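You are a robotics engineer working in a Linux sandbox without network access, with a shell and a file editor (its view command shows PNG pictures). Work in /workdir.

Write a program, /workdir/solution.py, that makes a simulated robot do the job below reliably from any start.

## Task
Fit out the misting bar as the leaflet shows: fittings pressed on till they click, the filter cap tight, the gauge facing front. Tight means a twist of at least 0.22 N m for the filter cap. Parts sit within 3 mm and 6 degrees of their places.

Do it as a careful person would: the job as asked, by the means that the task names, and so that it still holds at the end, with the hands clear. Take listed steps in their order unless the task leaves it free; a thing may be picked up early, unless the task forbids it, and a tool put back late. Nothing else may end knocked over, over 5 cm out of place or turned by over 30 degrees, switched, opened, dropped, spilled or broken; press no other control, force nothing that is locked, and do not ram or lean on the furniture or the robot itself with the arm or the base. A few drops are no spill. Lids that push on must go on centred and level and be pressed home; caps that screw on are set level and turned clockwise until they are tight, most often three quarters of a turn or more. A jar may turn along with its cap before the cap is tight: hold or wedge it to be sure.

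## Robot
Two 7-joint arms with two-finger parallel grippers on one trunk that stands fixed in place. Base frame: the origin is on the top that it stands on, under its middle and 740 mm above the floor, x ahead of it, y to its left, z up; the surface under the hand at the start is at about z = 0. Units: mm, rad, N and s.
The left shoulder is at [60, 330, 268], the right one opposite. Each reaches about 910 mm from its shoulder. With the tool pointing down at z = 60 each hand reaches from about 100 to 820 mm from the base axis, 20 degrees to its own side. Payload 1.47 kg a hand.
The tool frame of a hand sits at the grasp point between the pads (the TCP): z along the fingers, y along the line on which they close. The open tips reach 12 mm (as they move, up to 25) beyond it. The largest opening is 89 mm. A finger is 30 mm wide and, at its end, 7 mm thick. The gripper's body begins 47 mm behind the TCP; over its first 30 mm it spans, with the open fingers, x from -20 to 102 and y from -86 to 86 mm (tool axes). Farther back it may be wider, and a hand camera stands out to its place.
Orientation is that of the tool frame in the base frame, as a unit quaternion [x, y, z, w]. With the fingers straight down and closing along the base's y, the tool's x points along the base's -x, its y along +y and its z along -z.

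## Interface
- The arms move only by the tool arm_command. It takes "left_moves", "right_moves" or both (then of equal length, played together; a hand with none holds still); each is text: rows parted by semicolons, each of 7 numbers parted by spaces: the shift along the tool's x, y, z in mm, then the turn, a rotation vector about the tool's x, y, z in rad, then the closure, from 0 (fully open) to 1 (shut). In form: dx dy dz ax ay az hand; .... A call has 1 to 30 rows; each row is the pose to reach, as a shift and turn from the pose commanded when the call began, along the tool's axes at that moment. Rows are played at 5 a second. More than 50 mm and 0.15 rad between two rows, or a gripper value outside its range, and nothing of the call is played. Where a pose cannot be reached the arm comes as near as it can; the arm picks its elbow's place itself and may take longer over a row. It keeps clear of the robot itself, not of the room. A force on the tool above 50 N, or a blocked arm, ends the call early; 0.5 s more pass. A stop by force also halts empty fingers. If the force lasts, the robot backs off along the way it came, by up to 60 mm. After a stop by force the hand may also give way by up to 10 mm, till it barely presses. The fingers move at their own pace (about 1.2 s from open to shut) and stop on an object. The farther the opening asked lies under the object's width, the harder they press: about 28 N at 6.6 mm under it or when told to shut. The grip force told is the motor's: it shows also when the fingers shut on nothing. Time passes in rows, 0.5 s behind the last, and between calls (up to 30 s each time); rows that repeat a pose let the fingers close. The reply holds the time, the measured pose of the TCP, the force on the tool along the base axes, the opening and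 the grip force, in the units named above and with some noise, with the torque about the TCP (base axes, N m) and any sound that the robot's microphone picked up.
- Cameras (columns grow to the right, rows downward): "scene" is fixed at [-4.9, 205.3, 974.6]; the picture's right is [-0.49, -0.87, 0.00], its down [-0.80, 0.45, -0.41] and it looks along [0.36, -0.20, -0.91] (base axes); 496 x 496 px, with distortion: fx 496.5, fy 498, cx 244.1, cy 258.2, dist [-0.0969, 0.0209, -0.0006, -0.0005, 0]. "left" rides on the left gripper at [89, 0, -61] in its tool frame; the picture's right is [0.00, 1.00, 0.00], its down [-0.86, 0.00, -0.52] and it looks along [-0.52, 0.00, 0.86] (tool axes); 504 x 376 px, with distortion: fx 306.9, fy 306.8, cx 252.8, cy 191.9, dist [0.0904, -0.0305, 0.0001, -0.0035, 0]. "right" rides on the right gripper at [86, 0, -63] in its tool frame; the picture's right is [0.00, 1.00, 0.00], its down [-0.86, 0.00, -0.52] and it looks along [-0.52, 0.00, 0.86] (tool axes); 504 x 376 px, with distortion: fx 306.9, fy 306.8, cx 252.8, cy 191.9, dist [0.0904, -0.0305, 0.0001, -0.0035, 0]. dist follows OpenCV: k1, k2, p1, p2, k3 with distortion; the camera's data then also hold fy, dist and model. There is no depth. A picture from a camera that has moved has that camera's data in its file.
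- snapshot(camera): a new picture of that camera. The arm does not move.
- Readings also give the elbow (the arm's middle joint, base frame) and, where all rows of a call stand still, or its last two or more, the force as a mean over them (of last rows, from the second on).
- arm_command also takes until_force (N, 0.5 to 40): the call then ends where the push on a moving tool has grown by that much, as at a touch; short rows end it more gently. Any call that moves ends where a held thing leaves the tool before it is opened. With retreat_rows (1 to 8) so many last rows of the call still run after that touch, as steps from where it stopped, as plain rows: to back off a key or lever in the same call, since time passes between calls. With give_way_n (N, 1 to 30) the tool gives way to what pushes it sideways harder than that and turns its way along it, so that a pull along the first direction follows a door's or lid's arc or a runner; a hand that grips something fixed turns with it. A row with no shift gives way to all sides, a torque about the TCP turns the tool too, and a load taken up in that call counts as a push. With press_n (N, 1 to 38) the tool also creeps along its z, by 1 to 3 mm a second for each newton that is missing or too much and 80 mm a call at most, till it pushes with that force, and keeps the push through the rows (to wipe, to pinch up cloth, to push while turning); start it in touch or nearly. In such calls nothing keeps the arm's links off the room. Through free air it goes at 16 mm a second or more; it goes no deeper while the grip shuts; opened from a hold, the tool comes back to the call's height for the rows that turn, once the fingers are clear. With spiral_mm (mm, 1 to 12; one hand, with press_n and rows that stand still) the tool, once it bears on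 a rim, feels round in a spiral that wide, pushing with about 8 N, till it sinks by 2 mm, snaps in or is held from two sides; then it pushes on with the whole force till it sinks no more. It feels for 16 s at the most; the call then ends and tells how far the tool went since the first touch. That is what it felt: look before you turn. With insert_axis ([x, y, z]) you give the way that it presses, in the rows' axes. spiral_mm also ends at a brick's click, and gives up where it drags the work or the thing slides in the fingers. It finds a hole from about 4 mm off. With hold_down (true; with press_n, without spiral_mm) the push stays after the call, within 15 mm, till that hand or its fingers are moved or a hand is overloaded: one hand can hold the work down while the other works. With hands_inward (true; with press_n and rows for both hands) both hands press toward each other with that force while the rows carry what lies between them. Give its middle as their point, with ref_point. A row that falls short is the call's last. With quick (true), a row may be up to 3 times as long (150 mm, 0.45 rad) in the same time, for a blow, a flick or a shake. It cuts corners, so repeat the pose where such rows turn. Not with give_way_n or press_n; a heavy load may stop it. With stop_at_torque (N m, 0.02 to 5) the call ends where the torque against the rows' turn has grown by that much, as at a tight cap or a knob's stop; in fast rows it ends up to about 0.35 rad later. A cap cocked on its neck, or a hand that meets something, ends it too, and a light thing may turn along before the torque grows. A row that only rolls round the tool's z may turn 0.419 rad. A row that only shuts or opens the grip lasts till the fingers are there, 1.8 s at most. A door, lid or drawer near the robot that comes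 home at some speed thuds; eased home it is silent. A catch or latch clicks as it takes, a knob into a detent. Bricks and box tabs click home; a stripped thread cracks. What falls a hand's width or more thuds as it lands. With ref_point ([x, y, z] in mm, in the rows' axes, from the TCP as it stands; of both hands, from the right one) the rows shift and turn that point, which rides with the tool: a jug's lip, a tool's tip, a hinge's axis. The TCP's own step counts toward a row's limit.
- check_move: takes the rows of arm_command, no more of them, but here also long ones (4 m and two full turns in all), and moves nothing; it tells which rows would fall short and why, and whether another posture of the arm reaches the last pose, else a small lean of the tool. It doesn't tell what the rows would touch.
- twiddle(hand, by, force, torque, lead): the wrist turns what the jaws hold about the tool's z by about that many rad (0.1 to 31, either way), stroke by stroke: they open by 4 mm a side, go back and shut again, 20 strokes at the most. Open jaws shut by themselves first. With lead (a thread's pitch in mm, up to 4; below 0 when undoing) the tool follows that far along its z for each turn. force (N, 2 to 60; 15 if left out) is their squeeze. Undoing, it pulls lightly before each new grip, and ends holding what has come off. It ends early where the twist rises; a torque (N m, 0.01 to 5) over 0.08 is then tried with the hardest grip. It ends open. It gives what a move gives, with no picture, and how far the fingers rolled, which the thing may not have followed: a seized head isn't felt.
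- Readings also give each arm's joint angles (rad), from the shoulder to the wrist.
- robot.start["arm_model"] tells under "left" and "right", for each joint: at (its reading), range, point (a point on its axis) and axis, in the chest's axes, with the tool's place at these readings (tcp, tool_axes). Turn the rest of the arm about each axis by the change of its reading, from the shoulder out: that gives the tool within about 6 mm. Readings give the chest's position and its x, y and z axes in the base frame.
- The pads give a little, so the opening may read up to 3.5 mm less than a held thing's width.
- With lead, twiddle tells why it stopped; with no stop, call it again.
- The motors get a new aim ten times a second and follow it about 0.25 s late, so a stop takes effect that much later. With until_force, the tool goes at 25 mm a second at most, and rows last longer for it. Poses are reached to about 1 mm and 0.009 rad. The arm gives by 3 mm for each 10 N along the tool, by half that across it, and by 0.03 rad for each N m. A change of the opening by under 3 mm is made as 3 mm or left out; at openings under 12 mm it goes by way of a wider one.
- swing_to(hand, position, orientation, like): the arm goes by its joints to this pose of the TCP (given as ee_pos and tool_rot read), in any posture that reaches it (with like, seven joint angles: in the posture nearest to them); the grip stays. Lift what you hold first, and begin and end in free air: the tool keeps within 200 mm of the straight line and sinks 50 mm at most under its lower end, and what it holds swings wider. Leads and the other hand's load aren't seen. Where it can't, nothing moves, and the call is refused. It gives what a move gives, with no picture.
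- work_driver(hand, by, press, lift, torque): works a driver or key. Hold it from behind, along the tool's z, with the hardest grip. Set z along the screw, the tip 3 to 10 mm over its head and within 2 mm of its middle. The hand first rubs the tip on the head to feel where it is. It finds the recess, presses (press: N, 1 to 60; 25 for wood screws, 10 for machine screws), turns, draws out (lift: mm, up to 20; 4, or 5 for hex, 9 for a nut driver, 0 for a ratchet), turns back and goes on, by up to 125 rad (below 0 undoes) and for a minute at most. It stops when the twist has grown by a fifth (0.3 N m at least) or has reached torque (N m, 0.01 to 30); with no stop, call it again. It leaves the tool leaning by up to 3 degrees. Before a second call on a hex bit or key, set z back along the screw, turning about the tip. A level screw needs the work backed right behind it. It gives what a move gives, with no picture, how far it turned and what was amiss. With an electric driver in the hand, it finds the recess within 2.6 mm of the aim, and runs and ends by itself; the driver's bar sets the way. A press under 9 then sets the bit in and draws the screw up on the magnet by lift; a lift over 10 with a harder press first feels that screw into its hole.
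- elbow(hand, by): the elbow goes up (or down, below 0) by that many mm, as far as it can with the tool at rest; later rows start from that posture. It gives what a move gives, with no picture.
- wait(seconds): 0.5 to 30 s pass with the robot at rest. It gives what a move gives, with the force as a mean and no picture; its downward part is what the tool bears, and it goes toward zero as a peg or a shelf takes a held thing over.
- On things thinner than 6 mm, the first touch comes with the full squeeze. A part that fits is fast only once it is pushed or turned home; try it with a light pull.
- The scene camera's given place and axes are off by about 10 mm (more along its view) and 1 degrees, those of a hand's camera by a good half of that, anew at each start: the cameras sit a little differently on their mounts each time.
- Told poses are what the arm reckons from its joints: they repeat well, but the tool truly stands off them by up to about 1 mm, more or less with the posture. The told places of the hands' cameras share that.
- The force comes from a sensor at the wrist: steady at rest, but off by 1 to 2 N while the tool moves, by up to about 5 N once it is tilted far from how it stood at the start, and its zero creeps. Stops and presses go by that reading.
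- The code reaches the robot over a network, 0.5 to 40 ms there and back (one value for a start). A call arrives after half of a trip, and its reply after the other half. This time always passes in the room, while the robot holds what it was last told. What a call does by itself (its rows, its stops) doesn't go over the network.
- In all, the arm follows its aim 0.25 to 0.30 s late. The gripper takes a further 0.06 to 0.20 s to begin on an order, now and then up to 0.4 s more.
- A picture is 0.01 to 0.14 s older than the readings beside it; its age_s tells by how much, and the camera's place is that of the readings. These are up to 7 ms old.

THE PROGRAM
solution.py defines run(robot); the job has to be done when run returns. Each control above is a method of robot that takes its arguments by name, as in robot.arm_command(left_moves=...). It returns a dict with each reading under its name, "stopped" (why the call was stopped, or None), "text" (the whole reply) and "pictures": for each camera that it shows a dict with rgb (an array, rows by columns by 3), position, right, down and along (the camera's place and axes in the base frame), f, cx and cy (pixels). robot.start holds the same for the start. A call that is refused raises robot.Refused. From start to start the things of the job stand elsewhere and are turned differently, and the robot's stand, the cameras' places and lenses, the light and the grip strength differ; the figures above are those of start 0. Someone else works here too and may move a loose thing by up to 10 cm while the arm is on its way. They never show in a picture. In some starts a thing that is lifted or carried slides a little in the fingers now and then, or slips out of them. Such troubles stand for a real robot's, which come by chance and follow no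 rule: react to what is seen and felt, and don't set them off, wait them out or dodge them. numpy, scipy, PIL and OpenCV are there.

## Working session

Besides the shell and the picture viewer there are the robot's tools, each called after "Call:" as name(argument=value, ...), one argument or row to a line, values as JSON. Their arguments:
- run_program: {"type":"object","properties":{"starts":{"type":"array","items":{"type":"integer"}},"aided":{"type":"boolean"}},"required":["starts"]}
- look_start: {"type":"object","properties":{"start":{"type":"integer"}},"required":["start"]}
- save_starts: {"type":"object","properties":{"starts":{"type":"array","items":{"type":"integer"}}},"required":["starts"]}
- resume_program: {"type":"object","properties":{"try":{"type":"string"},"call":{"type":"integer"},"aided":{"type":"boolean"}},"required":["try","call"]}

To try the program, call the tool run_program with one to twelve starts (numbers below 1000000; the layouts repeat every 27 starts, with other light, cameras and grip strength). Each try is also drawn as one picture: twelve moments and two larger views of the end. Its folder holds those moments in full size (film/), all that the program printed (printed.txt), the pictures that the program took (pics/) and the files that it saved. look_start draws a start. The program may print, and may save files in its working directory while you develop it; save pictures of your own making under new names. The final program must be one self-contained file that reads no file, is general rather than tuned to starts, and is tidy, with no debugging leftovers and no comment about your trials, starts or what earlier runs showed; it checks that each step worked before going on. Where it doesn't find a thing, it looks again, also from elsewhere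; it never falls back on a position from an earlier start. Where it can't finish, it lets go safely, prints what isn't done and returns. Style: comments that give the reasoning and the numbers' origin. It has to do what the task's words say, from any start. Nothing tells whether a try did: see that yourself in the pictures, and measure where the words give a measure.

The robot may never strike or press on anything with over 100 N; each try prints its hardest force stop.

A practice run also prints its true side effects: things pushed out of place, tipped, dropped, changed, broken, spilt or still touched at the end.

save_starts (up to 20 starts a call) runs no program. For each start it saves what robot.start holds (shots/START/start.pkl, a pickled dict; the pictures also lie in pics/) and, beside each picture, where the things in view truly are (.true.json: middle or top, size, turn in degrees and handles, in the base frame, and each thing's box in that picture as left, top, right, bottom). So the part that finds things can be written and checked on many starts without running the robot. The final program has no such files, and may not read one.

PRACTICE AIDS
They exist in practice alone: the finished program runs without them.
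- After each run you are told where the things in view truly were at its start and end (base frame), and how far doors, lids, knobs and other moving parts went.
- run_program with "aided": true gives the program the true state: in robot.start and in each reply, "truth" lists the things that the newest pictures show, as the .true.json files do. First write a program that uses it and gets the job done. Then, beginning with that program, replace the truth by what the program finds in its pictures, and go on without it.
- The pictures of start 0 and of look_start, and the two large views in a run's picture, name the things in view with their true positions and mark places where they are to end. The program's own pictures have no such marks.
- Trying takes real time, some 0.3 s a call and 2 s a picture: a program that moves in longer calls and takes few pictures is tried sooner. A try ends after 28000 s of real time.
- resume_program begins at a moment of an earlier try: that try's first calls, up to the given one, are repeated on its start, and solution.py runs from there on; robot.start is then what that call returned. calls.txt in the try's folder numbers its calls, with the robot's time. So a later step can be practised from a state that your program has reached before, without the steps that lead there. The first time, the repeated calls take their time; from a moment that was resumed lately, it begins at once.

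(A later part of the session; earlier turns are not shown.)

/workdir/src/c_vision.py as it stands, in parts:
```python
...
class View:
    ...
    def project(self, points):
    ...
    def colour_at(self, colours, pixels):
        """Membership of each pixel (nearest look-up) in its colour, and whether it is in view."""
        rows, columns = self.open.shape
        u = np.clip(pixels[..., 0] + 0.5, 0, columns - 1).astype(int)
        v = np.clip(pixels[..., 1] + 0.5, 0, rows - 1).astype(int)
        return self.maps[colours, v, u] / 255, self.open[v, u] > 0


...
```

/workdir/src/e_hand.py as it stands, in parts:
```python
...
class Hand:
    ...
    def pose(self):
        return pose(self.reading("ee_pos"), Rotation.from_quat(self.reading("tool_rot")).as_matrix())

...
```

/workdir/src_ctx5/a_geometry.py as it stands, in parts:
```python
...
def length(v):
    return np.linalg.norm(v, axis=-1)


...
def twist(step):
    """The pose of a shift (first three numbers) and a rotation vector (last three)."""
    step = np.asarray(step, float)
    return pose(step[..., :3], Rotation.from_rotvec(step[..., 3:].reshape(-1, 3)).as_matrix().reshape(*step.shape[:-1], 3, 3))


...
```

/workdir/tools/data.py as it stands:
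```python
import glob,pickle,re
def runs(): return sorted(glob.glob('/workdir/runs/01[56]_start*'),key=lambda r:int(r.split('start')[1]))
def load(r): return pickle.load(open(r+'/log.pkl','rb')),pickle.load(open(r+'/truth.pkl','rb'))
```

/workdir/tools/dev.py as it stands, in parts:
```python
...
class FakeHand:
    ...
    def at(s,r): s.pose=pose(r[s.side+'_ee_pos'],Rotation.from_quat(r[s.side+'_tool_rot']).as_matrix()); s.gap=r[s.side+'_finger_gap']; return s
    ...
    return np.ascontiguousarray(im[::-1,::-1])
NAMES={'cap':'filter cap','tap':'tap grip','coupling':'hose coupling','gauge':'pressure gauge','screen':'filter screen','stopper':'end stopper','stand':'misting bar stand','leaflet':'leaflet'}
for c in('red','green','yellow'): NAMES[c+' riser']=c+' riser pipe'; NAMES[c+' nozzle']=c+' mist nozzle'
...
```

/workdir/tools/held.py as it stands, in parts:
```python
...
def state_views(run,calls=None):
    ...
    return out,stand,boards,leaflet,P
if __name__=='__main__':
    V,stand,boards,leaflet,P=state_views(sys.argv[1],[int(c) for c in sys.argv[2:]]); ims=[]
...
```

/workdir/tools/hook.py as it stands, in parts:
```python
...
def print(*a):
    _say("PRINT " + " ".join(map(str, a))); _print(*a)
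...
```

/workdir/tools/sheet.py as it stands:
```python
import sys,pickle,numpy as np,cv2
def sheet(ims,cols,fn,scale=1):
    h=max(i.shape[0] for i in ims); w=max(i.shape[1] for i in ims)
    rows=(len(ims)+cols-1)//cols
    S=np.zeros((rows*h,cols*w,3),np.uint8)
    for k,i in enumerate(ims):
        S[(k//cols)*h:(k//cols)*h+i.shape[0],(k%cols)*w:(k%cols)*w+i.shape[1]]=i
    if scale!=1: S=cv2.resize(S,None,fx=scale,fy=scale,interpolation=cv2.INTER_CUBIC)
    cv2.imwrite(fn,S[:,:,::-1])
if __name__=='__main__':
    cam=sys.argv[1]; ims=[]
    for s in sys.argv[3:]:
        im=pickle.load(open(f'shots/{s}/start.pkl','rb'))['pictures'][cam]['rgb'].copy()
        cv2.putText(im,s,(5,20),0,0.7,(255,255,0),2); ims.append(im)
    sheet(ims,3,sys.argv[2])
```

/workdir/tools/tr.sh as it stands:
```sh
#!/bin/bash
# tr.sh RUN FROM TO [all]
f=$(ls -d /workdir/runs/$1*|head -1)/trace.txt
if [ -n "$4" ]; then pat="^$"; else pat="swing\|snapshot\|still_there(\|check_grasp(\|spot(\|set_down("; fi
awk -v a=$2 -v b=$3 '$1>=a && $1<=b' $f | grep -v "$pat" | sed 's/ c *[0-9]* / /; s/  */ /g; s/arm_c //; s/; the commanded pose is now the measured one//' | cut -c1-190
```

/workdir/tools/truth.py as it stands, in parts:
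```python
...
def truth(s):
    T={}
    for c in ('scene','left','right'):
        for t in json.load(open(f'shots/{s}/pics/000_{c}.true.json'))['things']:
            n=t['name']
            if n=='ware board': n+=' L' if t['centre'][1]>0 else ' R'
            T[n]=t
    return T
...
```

```bash
cd /workdir && F='catch_up\|free_hand\|XX\|lay_down(\|bring_over(\|let_go('; grep "spot -> " runs/024_start13/trace.txt | head -16 | cut -c20-120;  tools/tr.sh 024_start13 316 392 | grep -v "$F" | cut -c1-140| grep -v "until_force.*g[0-9.]*$"
```

```text
   spot -> True at[572 -18 133]
   spot -> True at[308 293 13]
   spot -> True at[287 -301 13]
   spot -> True err[0.6 0.3 -0.6] tilt 0.0/0 at[391 350 73]
   spot -> True err[0.5 0.2 0.5] tilt 0.0/0 at[391 290 62]
   spot -> True err[-0.4 0.9 -0.5] tilt 92.3/93 at[185 161 10]
   spot -> True err[-0.7 -0.8 -0.5] tilt 0.0/0 at[293 -350 22]
   spot -> True err[1.0 -0.6 -0.5] tilt 0.0/30 at[186 286 15]
   spot -> True err[0.2 -0.0 -0.8] tilt 88.8/90 at[164 357 12]
   spot -> True err[-0.4 -0.3 -0.3] tilt 88.5/90 at[378 -380 19]
   spot -> True err[-1.1 -0.8 0.8] tilt 90.2/90 at[435 -194 12]
   spot -> True err[0.3 -1.0 -0.2] tilt 91.0/90 at[407 161 9]
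   spot -> True err[1.1 0.0 -0.7] tilt 90.9/91 at[269 297 17]
   spot -> True err[-0.2 -0.1 -0.4] tilt 114.7/115 at[441 317 14]
   spot -> True err[0.0 -0.6 0.1] tilt 97.8/99 at[333 -283 20]
       spot -> False
 317 t 597.4 still_there -> True err[-0.1 -0.4] yaw-0.2 at[259 -72 37]
 317 t 597.4 still_there -> True err[-0.7 -0.8 -0.5] tilt 0.0/0 at[293 -350 22]
 317 t 597.4 still_there -> True err[0.5 -1.7 -0.3] tilt 88.5/90 at[378 -382 19]
 317 t 597.4 still_there -> True err[0.0 -0.6 0.1] tilt 97.8/99 at[333 -283 20]
 319 t 603.6 still_there -> True err[-0.1 -0.4] yaw-0.2 at[259 -72 37]
 319 t 603.6 still_there -> True err[-0.7 -0.8 -0.5] tilt 0.0/0 at[293 -350 22]
 319 t 603.6 still_there -> True err[0.4 2.1 -0.3] tilt 88.5/90 at[378 -378 19]
 319 t 603.6 still_there -> True err[1.4 -0.3 0.1] tilt 97.8/99 at[334 -282 20]
 322 t 609.3 . l n1 p[339.0 -271.1 48.9] f[-1.8 0.1 9.1] tz0.05 g0.0
 322 t 609.3 PRINT stopper: the fingers did not close on the stopper as planned
 322 t 609.3 recover(stopper, .)
 323 t 610.0 . l n1 p[337.6 -266.2 49.1] f[0.2 1.2 2.6] tz0.08 g0.0
 324 t 610.7 . l n5 p[337.1 -266.4 60.6] f[0.2 1.1 2.4] tz0.06 g0.0 STOP stopped in row 1 (left hand): the held thing left the tool
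 324 t 610.7 PRINT stopper: the left hand did not get there: stopped in row 1 (left hand): the held thing left the tool
 324 t 610.7 recover(stopper, .)
 325 t 611.4 . l n1 p[337.3 -266.8 70.8] f[0.2 0.9 2.5] tz0.06 g0.0
 326 t 612.8 . l n4 p[336.7 -266.4 219.2] f[0.1 1.3 2.4] tz0.10 g0.0
 326 t 612.8 find(stopper)
 340 t 633.7 spot -> True err[-0.7 -0.8 -0.8] tilt 99.7/99 at[340 -284 19]
 346 t 642.9 spot -> True err[-0.8 -0.4 -1.7] tilt 101.1/99 at[340 -283 18]
 346 t 642.9 mount(stopper)
 346 t 642.9 rearrange(stopper)
 346 t 642.9 rearrange -> (cap,<l c1.6 phi15 lean15u w48 o61 h1.4 q[1.2 0.8 0.0 1.3 0.0 0.8 -0.1]>,.)
 346 t 642.9 take(cap, <l c1.6 phi15 lean15u w48 o61 h1.4 q[1.2 0.8 0.0 1.3 0.0 0.8 -0.1]>)
 347 t 674.7 . l n1 p[-185.4 444.7 343.1] f[-0.4 0.6 0.1] tz-0.03 g61.6
 353 t 687.6 still_there -> True err[0.6 0.3 -0.5] tilt 0.0/0 at[295 -349 22]
 353 t 687.6 still_there -> True err[-0.6 2.1 -0.3] tilt 88.5/90 at[378 -378 19]
 353 t 687.6 still_there -> True err[-0.8 -0.4 -1.7] tilt 101.1/99 at[340 -283 18]
 355 t 694.7 still_there -> True err[0.9 0.2 -0.5] tilt 0.0/0 at[295 -349 22]
 355 t 694.7 still_there -> True err[-0.6 2.1 -0.3] tilt 88.5/90 at[378 -378 19]
 355 t 694.7 still_there -> True err[-0.8 -0.4 -1.7] tilt 101.1/99 at[340 -283 18]
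 358 t 700.6 . l n1 p[293.5 -343.4 37.5] f[-0.7 0.4 0.8] tz0.03 g48.4
 359 t 702.0 . l n4 p[293.7 -343.5 62.0] f[-0.5 0.4 0.2] tz0.01 g48.4
 360 t 703.6 . l n5 p[293.3 -342.4 223.5] f[-0.6 0.3 -0.3] tz0.02 g48.4
 361 t 707.4 recover(stopper, .)
 362 t 708.2 . l n1 p[274.2 79.5 233.9] f[0.5 -0.1 -0.2] tz0.00 g0.0
 362 t 708.2 PRINT stopper: the cap slipped out
 362 t 708.2 recover(stopper, .)
 363 t 708.9 . l n1 p[273.9 79.6 244.2] f[0.4 0.0 -0.2] tz0.01 g0.0
 363 t 708.9 find(stopper)
 370 t 721.8 find(cap)
 376 t 731.2 spot -> True err[-2.0 1.0 -1.0] tilt 90.3/90 at[117 3 24]
 382 t 739.3 spot -> True err[-0.3 0.8 -0.9] tilt 90.1/90 at[119 3 24]
 382 t 739.3 mount(stopper)
 382 t 739.3 rearrange(stopper)
 382 t 739.3 rearrange -> (gauge,<r c2.8 phi75 lean14d w42 o55 h2.2 q[-0.1 -0.1 0.0 2.4 -0.1 1.0 -0.2]>,.)
 382 t 739.3 take(gauge, <r c2.8 phi75 lean14d w42 o55 h2.2 q[-0.1 -0.1 0.0 2.4 -0.1 1.0 -0.2]>)
 383 t 770.7 . r n1 p[159.2 77.1 150.8] f[0.1 0.2 -1.2] tz0.00 g55.4
 386 t 774.5 still_there -> True err[1.1 0.1 -0.3] tilt 88.5/90 at[380 -380 19]
 386 t 774.5 still_there -> True err[-0.2 -0.2 -2.3] tilt 99.5/99 at[341 -283 18]
 388 t 780.6 still_there -> True err[2.9 0.2 -0.3] tilt 88.5/90 at[382 -380 19]
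 388 t 780.6 still_there -> True err[-0.2 -0.2 -2.3] tilt 99.5/99 at[341 -283 18]
 391 t 786.5 . r n1 p[407.7 -375.1 40.4] f[0.2 0.1 -0.8] tz0.02 g42.1
 392 t 787.9 . r n4 p[408.0 -375.0 65.7] f[0.2 0.2 -1.9] tz0.02 g42.1
```

```bash
cd /workdir && tools/tr.sh 024_start13 314 324 all | cut -c1-170 | grep -v "still_there"; tools/tr.sh 024_start13 360 362 all | cut -c1-200; python3 tools/held.py 024_start13 317 319 353 355; tools/tr.sh 024_start9 366 371 all | cut -c1-220
```

```text
 314 t 589.2 . l n2 p[345.3 -28.8 220.2] f[0.1 0.2 0.3] tz-0.01 g0.0
 314 t 589.2 fit_out -> True
 314 t 589.2 fit_out(stopper)
 314 t 589.2 mount(stopper)
 314 t 589.2 take(stopper, <l c8.9 phi30 lean70u w21 o27 h2.8 q[0.9 0.7 0.0 1.7 1.6 1.1 -2.8]>)
 315 t 595.0 . l n1 p[345.3 -28.9 219.9] f[0.1 0.2 0.2] tz-0.01 g26.9
 316 t 597.4 . swing l n1 p[337.3 -266.5 220.6] f[0.0 1.3 2.5] tz0.09 g26.9 q[0.8 0.5 0.0 1.7 1.5 1.1 -2.6]
 317 t 597.4 . snapshot #77 left
 318 t 603.6 . l n6 {'until_force': 6.0} p[335.0 -267.2 83.3] f[0.0 1.1 2.6] tz0.10 g26.9
 319 t 603.6 . snapshot #78 left
 320 t 605.1 . l n1 {'until_force': 6.0} p[338.7 -265.9 68.5] f[0.3 1.2 2.5] tz0.06 g26.9
 321 t 607.7 . l n10 {'until_force': 4} p[342.2 -270.1 48.2] f[0.1 1.2 2.6] tz0.08 g26.9
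 322 t 609.3 . l n1 p[339.0 -271.1 48.9] f[-1.8 0.1 9.1] tz0.05 g0.0
 322 t 609.3 take XX Setback: the fingers did not close on the stopper as planned
 322 t 609.3 mount XX Setback: the fingers did not close on the stopper as planned
 322 t 609.3 PRINT stopper: the fingers did not close on the stopper as planned
 322 t 609.3 recover(stopper, .)
 322 t 609.3 free_hand()
 323 t 610.0 . l n1 p[337.6 -266.2 49.1] f[0.2 1.2 2.6] tz0.08 g0.0
 324 t 610.7 . l n5 p[337.1 -266.4 60.6] f[0.2 1.1 2.4] tz0.06 g0.0 STOP stopped in row 1 (left hand): the held thing left the tool
 324 t 610.7 free_hand XX Setback: the left hand did not get there: stopped in row 1 (left hand): the held thing left the tool
 324 t 610.7 recover XX Setback: the left hand did not get there: stopped in row 1 (left hand): the held thing left the tool
 324 t 610.7 PRINT stopper: the left hand did not get there: stopped in row 1 (left hand): the held thing left the tool
 324 t 610.7 recover(stopper, .)
 324 t 610.7 free_hand()
 360 t 703.6 . l n5 p[293.3 -342.4 223.5] f[-0.6 0.3 -0.3] tz0.02 g48.4
 360 t 703.6 lay_down(.)
 360 t 703.6 bring_over(., 6.00)
 361 t 707.4 . swing l n1 p[273.9 79.7 223.9] f[0.5 0.1 -0.3] tz0.01 g13.7 q[0.9 -0.3 0.1 2.4 -0.2 1.3 2.4] STOP stopped (left hand): the held thing left the tool HEARD thud
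 361 t 707.4 bring_over XX Setback: the left hand's swing was stopped: stopped (left hand): the held thing left the tool
 361 t 707.4 lay_down XX Setback: the left hand's swing was stopped: stopped (left hand): the held thing left the tool
 361 t 707.4 mount XX Setback: the left hand's swing was stopped: stopped (left hand): the held thing left the tool
 361 t 707.4 PRINT stopper: the left hand's swing was stopped: stopped (left hand): the held thing left the tool
 361 t 707.4 recover(stopper, .)
 361 t 707.4 free_hand()
 362 t 708.2 . l n1 p[274.2 79.5 233.9] f[0.5 -0.1 -0.2] tz0.00 g0.0
 362 t 708.2 free_hand XX Setback: the cap slipped out
 362 t 708.2 recover XX Setback: the cap slipped out
 362 t 708.2 PRINT stopper: the cap slipped out
 362 t 708.2 recover(stopper, .)
 362 t 708.2 free_hand()
 366 t 712.5 . l n4 p[410.4 -196.8 54.3] f[-0.6 0.1 0.6] tz0.00 g15.8
 367 t 714.0 . l n5 p[411.0 -196.0 223.3] f[-0.3 0.0 -0.1] tz-0.01 g15.8
 367 t 714.0 insert(stopper)
 367 t 714.0 bring_over(., 57.30, stand)
 368 t 717.0 . swing l n1 p[368.6 -141.4 492.8] f[-0.6 0.0 0.6] tz-0.01 g15.8 q[1.2 0.3 -0.1 1.0 -0.3 1.6 2.1]
 369 t 719.1 . swing l n1 p[-9.7 -172.1 491.8] f[-0.5 0.3 0.6] tz-0.03 g15.8 q[2.4 0.4 -0.5 1.0 -0.5 1.9 2.1]
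 370 t 719.1 !! swing_to refused: it found no way there; nothing moved
 370 t 719.1 bring_over XX Setback: no free way for the left hand
 370 t 719.1 insert XX Setback: no free way for the left hand
 370 t 719.1 mount XX Setback: no free way for the left hand
 370 t 719.1 PRINT stopper: no free way for the left hand
 370 t 719.1 recover(stopper, .)
 370 t 719.1 free_hand()
 371 t 719.9 . l n1 p[-9.3 -172.3 492.5] f[-0.6 0.5 0.8] tz-0.05 g15.8
 371 t 719.9 lay_down(.)
 371 t 719.9 bring_over(., 18.71)
```

View /workdir/view/a.png

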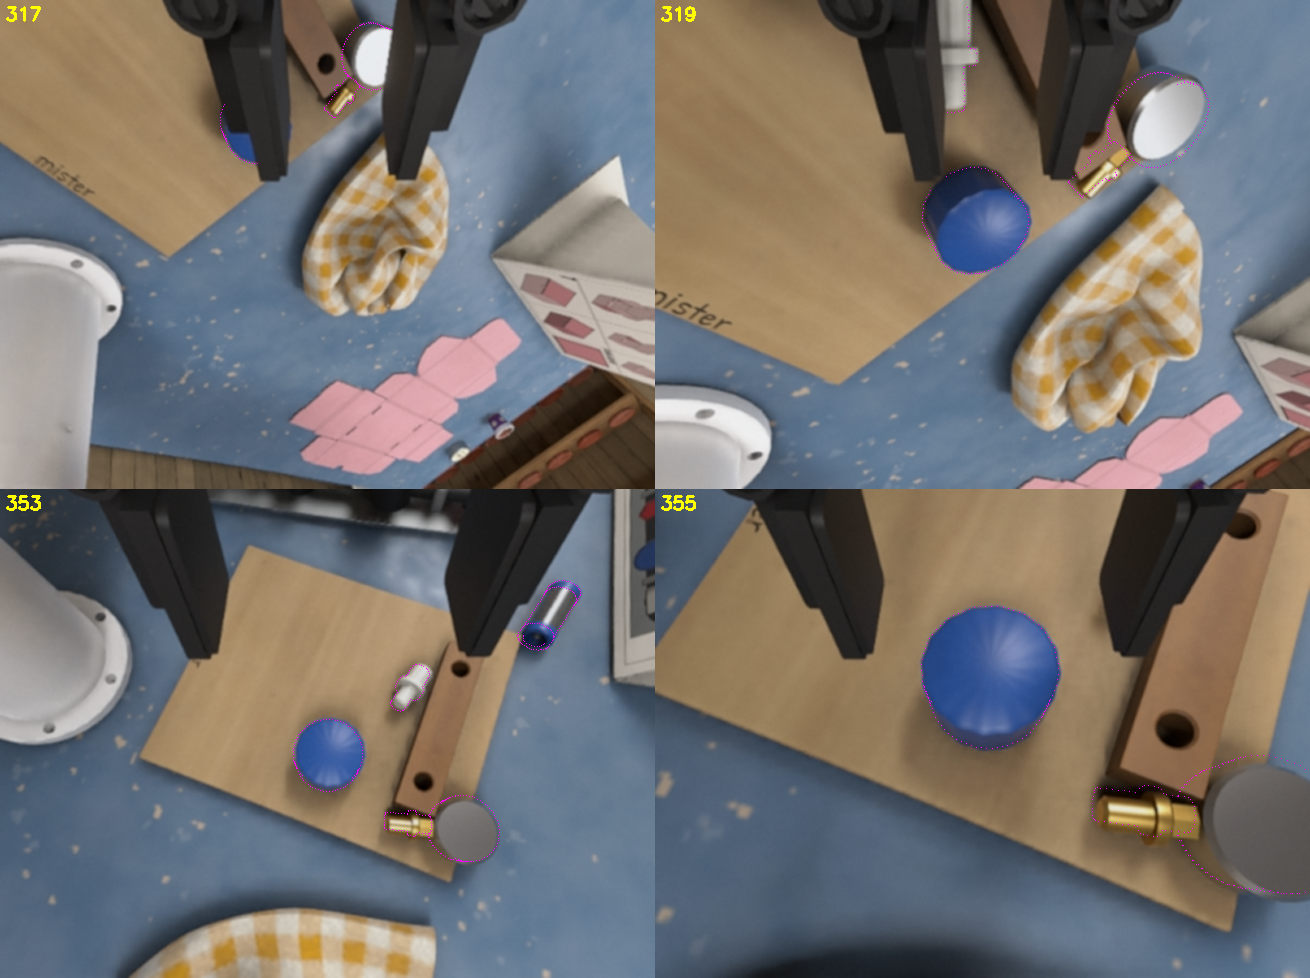

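```bash
cd /workdir && grep -h "left the tool\|thud" runs/024_*/trace.txt | grep -v "XX\|PRINT" | sed 's/  */ /g' | cut -c1-170; F='still_there -> True.*yaw\|catch_up\|free_hand\|XX\|lay_down(\|bring_over(\|let_go(\| n[0-9]* p'; tools/tr.sh 024_start1 880 900 | grep -v "$F" | cut -c1-130 | grep -v "until_force.*g[0-9.]*$"; tools/tr.sh 024_start1 1015 1035 | grep -v "$F" | cut -c1-150 ;  tools/tr.sh 024_start12 790 812 | grep -v "$F" | cut -c1-150
cat > /tmp/t3.py <<'E'
exec(open('/workdir/tools/dev.py').read())
out=[]
for run in sorted(glob.glob('/workdir/runs/024*')):
    start,log=pickle.load(open(run+'/log.pkl','rb')); cmd={'left':None,'right':None}; seq={'left':[],'right':[]}
    for name,k,r in log:
        if name=='snapshot' or isinstance(r,str): continue
        h=k.get('hand') or ('left' if 'left_moves' in k else 'right')
        m=FakeHand(h).at(r).pose
        if name=='swing_to':
            if seq[h]: out.append(seq[h])
            cmd[h]=pose(k['position'],Rotation.from_quat(k['orientation']).as_matrix()); seq[h]=[('sw',m[:3,3]-cmd[h][:3,3])]
        elif cmd[h] is not None:
            if r['stopped'] or 'press_n' in k or 'ref_point' in k: cmd[h]=None; continue
            row=np.array(k[h+'_moves'].split(';')[-1].split(),float)[:6]
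            cmd[h]=cmd[h]@twist(row); seq[h].append((f'{length(row[:3]):.0f}',m[:3,3]-cmd[h][:3,3]))
L=[s for s in out if len(s)>5]
for s in L[:14]: print('  '.join(f"{t}[{e[0]:.1f} {e[1]:.1f} {e[2]:.1f}]" for t,e in s[:7]))
for i in range(5): E=np.array([s[i][1] for s in L]); print(i,E.mean(0),E.std(0), 'corr with prev', [round(np.corrcoef(E[:,a],np.array([s[i-1][1] for s in L])[:,a])[0,1],2) for a in range(3)])
E
python3 /tmp/t3.py
```

```text
 321 t 656.6 c 84 . arm_c r n1 {'press_n': 10, 'spiral_mm': 4} p[403.8 -105.1 93.9] f[2.6 1.7 0.3] tz0.47 g0.0 STOP stopped in row 1 (right hand): the held thing left the
 281 t 509.0 c 68 . arm_c l n5 p[293.7 37.9 163.1] f[1.2 0.4 3.4] tz0.02 g0.0 STOP stopped in row 1 (left hand): the force on the tool passed its limit at 50 N (the readi
 330 t 574.9 c 74 . arm_c r n1 p[301.5 14.3 162.3] f[0.0 -1.8 0.6] tz-0.03 g23.9 HEARD thud
 536 t 869.4 c 96 . swing r n1 p[231.6 -189.1 142.6] f[-0.6 -1.1 -0.8] tz-0.10 g23.1 q[0.5 -0.3 -0.0 2.6 0.2 1.4 -2.3] HEARD thud
 986 t1696.4 c 146 . arm_c r n4 p[91.5 201.0 44.7] f[0.1 -0.9 -0.2] tz0.01 g0.0 STOP stopped in row 3 (right hand): the held thing left the tool; the commanded pose is no
 779 t1483.7 c 223 . arm_c l n5 p[410.3 -86.6 64.3] f[0.5 -0.5 -0.4] tz0.01 g0.0 STOP stopped in row 1 (left hand): the held thing left the tool; the commanded pose is no
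 324 t 610.7 c 72 . arm_c l n5 p[337.1 -266.4 60.6] f[0.2 1.1 2.4] tz0.06 g0.0 STOP stopped in row 1 (left hand): the held thing left the tool; the commanded pose is now 
 361 t 707.4 c 126 . swing l n1 p[273.9 79.7 223.9] f[0.5 0.1 -0.3] tz0.01 g13.7 q[0.9 -0.3 0.1 2.4 -0.2 1.3 2.4] STOP stopped (left hand): the held thing left the tool; 
 498 t1128.0 c 305 . arm_c r n7 {'until_force': 6.0} p[119.2 10.0 165.8] f[0.6 0.4 -1.0] tz-0.03 g24.6 STOP stopped in row 3 (right hand): the held thing left the tool; t
 499 t1130.4 c 305 . swing r n1 p[379.3 84.8 219.5] f[0.3 0.2 -1.1] tz0.00 g0.0 q[0.9 0.2 0.0 1.8 -0.0 1.1 -0.7] HEARD thud, thud
 884 t1506.3 still_there -> True err[-0.3 1.4 -0.1] tilt 0.0/30 at[175 212 15]
 886 t1513.5 still_there -> True err[0.7 2.2 -0.1] tilt 0.0/30 at[176 213 15]
 891 t1521.7 insert(tap)
 894 t1525.9 check_grasp -> None err[-0.3 -2.9 -0.2] tilt 0.1/30
 896 t1531.1 check_grasp -> None err[-0.7 -2.4 -0.4] tilt 0.1/30
 897 t1532.5 bring_over -> (@[203.4 -6.8 78.1],47.00)
 898 t1533.8 . r n7 {'until_force': 4} p[204.0 -6.2 89.7] f[0.2 -0.4 0.2] tz0.01 g34.3 STOP stopped in row 4 (right hand): the for
 899 t1536.5 . r n1 {'press_n': 10, 'spiral_mm': 4} p[206.1 -6.2 82.3] f[0.4 0.0 0.5] tz0.02 g34.3 STOP stopped in row 1 (right ha
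 899 t1536.5 set_down -> 4.17
1015 t1763.7 still_there -> True err[-0.3 -0.7 0.4] tilt 0.0/0 at[86 223 8]
1016 t1764.9 . l n1 {'until_force': 6.0} p[99.9 219.1 61.5] f[1.9 0.5 -0.9] tz0.16 g47.6
1017 t1767.7 . l n11 {'until_force': 4} p[100.0 218.4 30.8] f[1.6 0.5 -0.7] tz0.14 g47.6
1027 t1784.3 check_grasp -> None err[0.0 0.8 0.0] tilt 0.2/4
1028 t1791.7 . l n7 {'until_force': 6.0} p[424.9 490.1 56.9] f[1.9 0.4 -1.0] tz0.07 g33.3
1031 t1792.5 check_grasp -> None err[-0.0 0.3 0.1] tilt 0.4/5
1032 t1795.0 . l n2 {'until_force': 6.0} p[424.4 490.5 36.2] f[1.9 0.5 -1.0] tz0.07 g33.3
1032 t1795.0 bring_over -> (@[425.1 490.0 30.3],47.00)
1033 t1796.5 . l n5 {'until_force': 4} p[425.0 490.7 32.1] f[1.6 0.4 -0.3] tz0.07 g33.3 STOP stopped in row 5 (left hand): the force on the tool chang
1033 t1796.5 set_down -> 5.81
 793 t1500.5 spot -> True err[0.0 0.5 -2.4] tilt 93.8/90 at[408 -115 8]
 793 t1500.5 mount(gauge)
 793 t1500.5 rearrange(gauge)
 793 t1500.5 rearrange -> (gauge,<l c1.9 phi90 lean5d w11 o55 h1.9 q[0.9 0.4 0.0 1.8 0.0 1.0 -0.6]>,.)
 793 t1500.5 take(gauge, <l c1.9 phi90 lean5d w11 o55 h1.9 q[0.9 0.4 0.0 1.8 0.0 1.0 -0.6]>)
 796 t1510.8 still_there -> True err[-0.2 1.3 -2.4] tilt 93.8/90 at[408 -115 8]
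 797 t1517.4 . l n6 {'until_force': 6.0} p[406.3 -77.7 74.3] f[0.6 -0.1 -0.3] tz0.01 g55.3
 798 t1517.4 still_there -> True err[-0.5 1.5 -2.4] tilt 93.8/90 at[408 -115 8]
 799 t1518.7 . l n1 {'until_force': 6.0} p[406.2 -78.3 58.4] f[0.8 0.0 -0.7] tz0.01 g55.3
 800 t1521.2 . l n10 {'until_force': 4} p[406.2 -77.7 29.0] f[0.5 -0.3 -0.2] tz0.01 g55.3
 805 t1526.7 check_grasp -> None err[-0.1 0.7 -2.5] tilt 90.0/86
 806 t1534.1 . l n7 {'until_force': 6.0} p[409.5 -86.7 54.2] f[0.9 -0.4 -1.1] tz0.01 g11.5
 807 t1534.1 check_grasp -> None err[-0.4 1.2 -2.8] tilt 90.0/86
 808 t1535.5 . l n1 {'until_force': 6.0} p[410.0 -87.0 35.7] f[0.6 -0.2 -0.9] tz0.01 g11.5
 808 t1535.5 bring_over -> (@[410.0 -86.9 29.0],55.00)
 809 t1537.6 . l n6 {'until_force': 4} p[410.2 -87.0 26.4] f[0.6 -0.4 -0.2] tz0.01 g11.5 STOP stopped in row 6 (left hand): the force on the tool chan
 809 t1537.6 set_down -> 1.39
 812 t1541.8 find(gauge)
sw[-0.6 -0.4 -0.1]  139[0.0 -0.2 0.1]  15[0.2 -0.1 0.5]  30[0.6 0.2 -0.5]  0[0.6 -0.1 -0.4]  25[0.6 0.4 0.2]  159[-0.3 0.3 0.5]
sw[-0.3 -0.5 0.6]  118[-0.1 -0.1 0.0]  20[0.3 0.3 0.1]  18[1.3 0.3 1.0]  0[0.3 0.6 0.2]  20[0.7 0.4 -0.0]  87[0.2 0.4 -0.0]
sw[0.1 -0.0 -0.3]  139[0.4 -0.2 -0.1]  15[-0.2 -0.2 0.3]  30[-0.3 0.3 -0.6]  0[-0.1 0.1 0.6]  25[-0.1 -0.1 0.1]  160[-0.8 -0.1 0.2]
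sw[0.3 0.1 -0.2]  142[0.0 0.3 -0.2]  15[0.0 0.2 0.3]  30[0.4 0.0 0.6]  0[0.4 0.0 0.6]  25[0.1 0.1 0.7]  170[-0.1 0.6 0.5]
sw[0.1 -0.7 0.6]  118[0.2 0.2 -0.1]  19[0.3 0.4 -0.0]  18[1.0 0.2 0.2]  0[1.1 0.1 0.2]  20[0.3 -0.1 -0.0]  116[0.4 0.3 0.7]
sw[0.9 -0.0 0.0]  137[0.5 -0.2 -0.1]  15[0.2 -0.4 -0.2]  30[0.3 -0.4 -0.1]  0[0.3 -0.1 0.1]  25[-0.2 0.0 0.6]  161[0.0 -0.1 0.4]
sw[0.1 0.7 0.6]  146[0.6 0.1 0.0]  14[0.2 -0.3 0.0]  30[0.3 -0.3 -0.2]  0[0.4 -0.3 -0.2]  25[0.0 -0.1 1.0]  169[0.5 -0.1 -0.2]
sw[-0.0 -0.0 0.0]  133[0.4 0.4 -0.4]  15[-0.3 0.2 0.4]  31[-0.2 -0.1 0.5]  0[-0.2 -0.2 0.3]  25[-0.1 -0.3 0.7]  161[-0.1 -0.6 0.1]
sw[-0.6 -0.5 -0.2]  134[-0.5 -0.3 0.1]  15[-0.4 -0.4 0.6]  30[0.2 -0.3 -0.3]  0[0.2 -0.3 -0.3]  25[-0.1 -0.3 0.0]  161[-0.6 0.5 0.5]
sw[-0.0 0.3 0.5]  144[0.5 0.1 0.2]  15[-0.4 0.4 0.4]  30[0.3 -0.1 -0.3]  0[0.3 -0.0 -0.2]  25[0.1 0.2 -0.1]  170[-0.3 0.1 -0.1]
sw[1.3 0.7 0.4]  142[-0.1 0.2 -0.0]  15[-0.2 0.2 0.4]  30[0.3 0.2 0.3]  0[-0.1 -0.6 0.0]  25[0.1 -0.3 0.9]  161[-0.5 0.2 -0.3]
sw[-0.6 1.3 -0.5]  142[0.1 0.4 -0.4]  15[-0.2 0.3 -0.4]  30[-0.2 -0.3 -0.5]  0[-0.2 -0.4 0.0]  25[0.1 -0.1 0.0]  162[-0.3 -0.0 0.6]
sw[-0.2 -0.1 -0.1]  25[-0.2 -0.2 0.1]  110[-0.4 -0.1 0.1]  25[-0.4 0.4 0.6]  46[-0.5 0.9 -0.2]  17[-0.2 0.2 0.4]  0[-0.2 0.2 0.3]
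sw[-0.2 0.4 0.0]  97[0.1 -0.2 0.4]  25[-0.1 0.2 0.1]  0[-0.1 0.2 0.0]  0[-0.1 0.2 -0.1]  10[-0.2 -0.1 -0.1]  107[-0.4 0.0 0.7]
0 [-0.05 -0.02  0.02] [0.56 0.51 0.31] corr with prev [np.float64(0.15), np.float64(0.06), np.float64(0.26)]
1 [-0.07  0.01 -0.  ] [0.36 0.34 0.28] corr with prev [np.float64(0.18), np.float64(0.08), np.float64(0.07)]
2 [-0.04 -0.04  0.08] [0.32 0.31 0.34] corr with prev [np.float64(0.07), np.float64(0.45), np.float64(0.07)]
3 [ 0.09 -0.03  0.2 ] [0.55 0.46 0.96] corr with prev [np.float64(0.37), np.float64(0.28), np.float64(-0.09)]
4 [ 0.07 -0.05  0.3 ] [0.33 0.55 1.11] corr with prev [np.float64(0.78), np.float64(0.93), np.float64(0.87)]
```

```bash
cd /workdir && cat > /tmp/t4.py <<'E'
exec(open('/workdir/tools/held.py').read().split("if __name__")[0])
ims=[]
for run,name,a,b in (('024_start13','filter cap',370,383),('024_start0','filter cap',535,575),('024_start1','tap grip',880,1050)):
    V,*_=state_views(run,range(a,b)); got=[]
    for v in V:
        t=v.truth.get(name)
        if t and v.colour_at(0,v.project(np.array([t['centre']])))[1][0]:
            d=length(v.eye-t['centre']); c=v.project(np.array(t['centre'])); s=int(307*40/d)
            im=cv2.resize(cv2.getRectSubPix(v.rgb,(2*s,2*s),tuple(map(float,c))),(180,180),interpolation=cv2.INTER_CUBIC)[::-1,::-1].copy()
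            cv2.putText(im,f"{v.call} t{t['tilt']}",(2,12),0,.45,(255,255,0),1); got.append(im)
    got=got[::max(1,len(got)//8)][:8]; got+=[got[0]*0]*(8-len(got)); ims.append(np.hstack(got))
cv2.imwrite('/workdir/view/a.png',np.vstack(ims)[:,:,::-1])
E
python3 /tmp/t4.py; tools/tr.sh 024_start9 556 606 | grep "torque\|n3 p\|touch_top" | cut -c1-200 | tail -22; grep -h -B1 "touch_top -> " runs/024_*/trace.txt | grep -v "^--" | sed 's/.*p\[\([^]]*\)\].*/\1/; s/.*@\[\(.*\)\]/\1/' | paste - - | awk '{printf "%.0f:%.1f ", $6, $3-$6}' | tr ' ' '\n' | sort -n | tr '\n' ' '
```

```text
 556 t1103.4 . l n18 {'stop_at_torque': 0.25} p[285.5 -160.4 102.3] f[-1.6 1.3 2.8] tz0.04 g49.0
 561 t1113.5 . l n18 {'stop_at_torque': 0.25} p[285.9 -159.8 98.7] f[-0.1 0.4 0.5] tz0.00 g49.0
 566 t1123.2 . l n18 {'stop_at_torque': 0.25} p[284.9 -161.3 98.1] f[0.1 -3.4 0.5] tz0.03 g48.2
 571 t1133.5 . l n18 {'stop_at_torque': 0.25} p[285.9 -160.0 96.9] f[2.7 -0.8 0.6] tz0.03 g48.2
 576 t1143.3 . l n18 {'stop_at_torque': 0.25} p[285.9 -160.2 96.4] f[-0.1 1.8 3.6] tz0.03 g48.2
 581 t1153.3 . l n18 {'stop_at_torque': 0.25} p[285.1 -161.0 95.0] f[-2.5 -1.4 0.6] tz0.01 g47.9
 586 t1162.9 . l n18 {'stop_at_torque': 0.25} p[285.5 -160.3 94.1] f[0.0 0.1 1.0] tz0.00 g48.2
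 591 t1173.1 . l n18 {'stop_at_torque': 0.25} p[285.9 -159.8 92.5] f[-0.4 0.8 0.1] tz-0.01 g47.9
 596 t1183.1 . l n18 {'stop_at_torque': 0.25} p[285.5 -160.4 92.4] f[0.2 0.5 0.3] tz-0.38 g48.2 STOP stopped in row 18 (left hand): the torque grew by the amount asked
 597 t1184.3 . l n3 p[285.5 -160.4 92.4] f[0.0 0.6 0.3] tz0.14 g48.2
 598 t1185.5 . l n3 p[285.5 -160.4 92.4] f[-0.4 -0.1 -0.1] tz0.46 g48.2
 600 t1187.8 . l n3 p[285.6 -159.9 112.5] f[-0.1 0.6 -0.2] tz-0.01 g56.9
 601 t1189.0 . l n3 p[285.0 -159.4 220.2] f[0.3 0.5 0.1] tz-0.01 g56.9
 601 t1189.0 touch_top(cap)
 606 t1202.8 touch_top -> @[285.5 -160.4 114.2]
88:0.4 88:0.5 88:0.9 88:1.5 99:-1.0 99:-1.3 100:-1.4 110:-0.4 110:-0.9 110:0.1 111:-1.3 111:-1.3 114:-0.1 114:-0.2 114:-0.5 123:11.4 123:9.7 125:9.8 134:0.0 134:0.0 134:0.1 134:0.3 138:0.1 138:0.3 138:0.5 138:0.6 138:1.3 161:3.1 161:4.3 162:3.5 163:-1.2 163:0.6 163:0.7 163:1.4 166:0.3 186:1.2 186:2.7 186:4.1 186:4.2 186:5.0 188:0.4 188:0.6 188:0.6 188:1.5 189:0.0 211:2.5 211:3.5 211:4.1 211:4.5 213:4.9 Traceback (most recent call last):
  File "/tmp/t4.py", line 11, in <module>
    got=got[::max(1,len(got)//8)][:8]; got+=[got[0]*0]*(8-len(got)); ims.append(np.hstack(got))
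                                             ~~~^^^
IndexError: list index out of range
```

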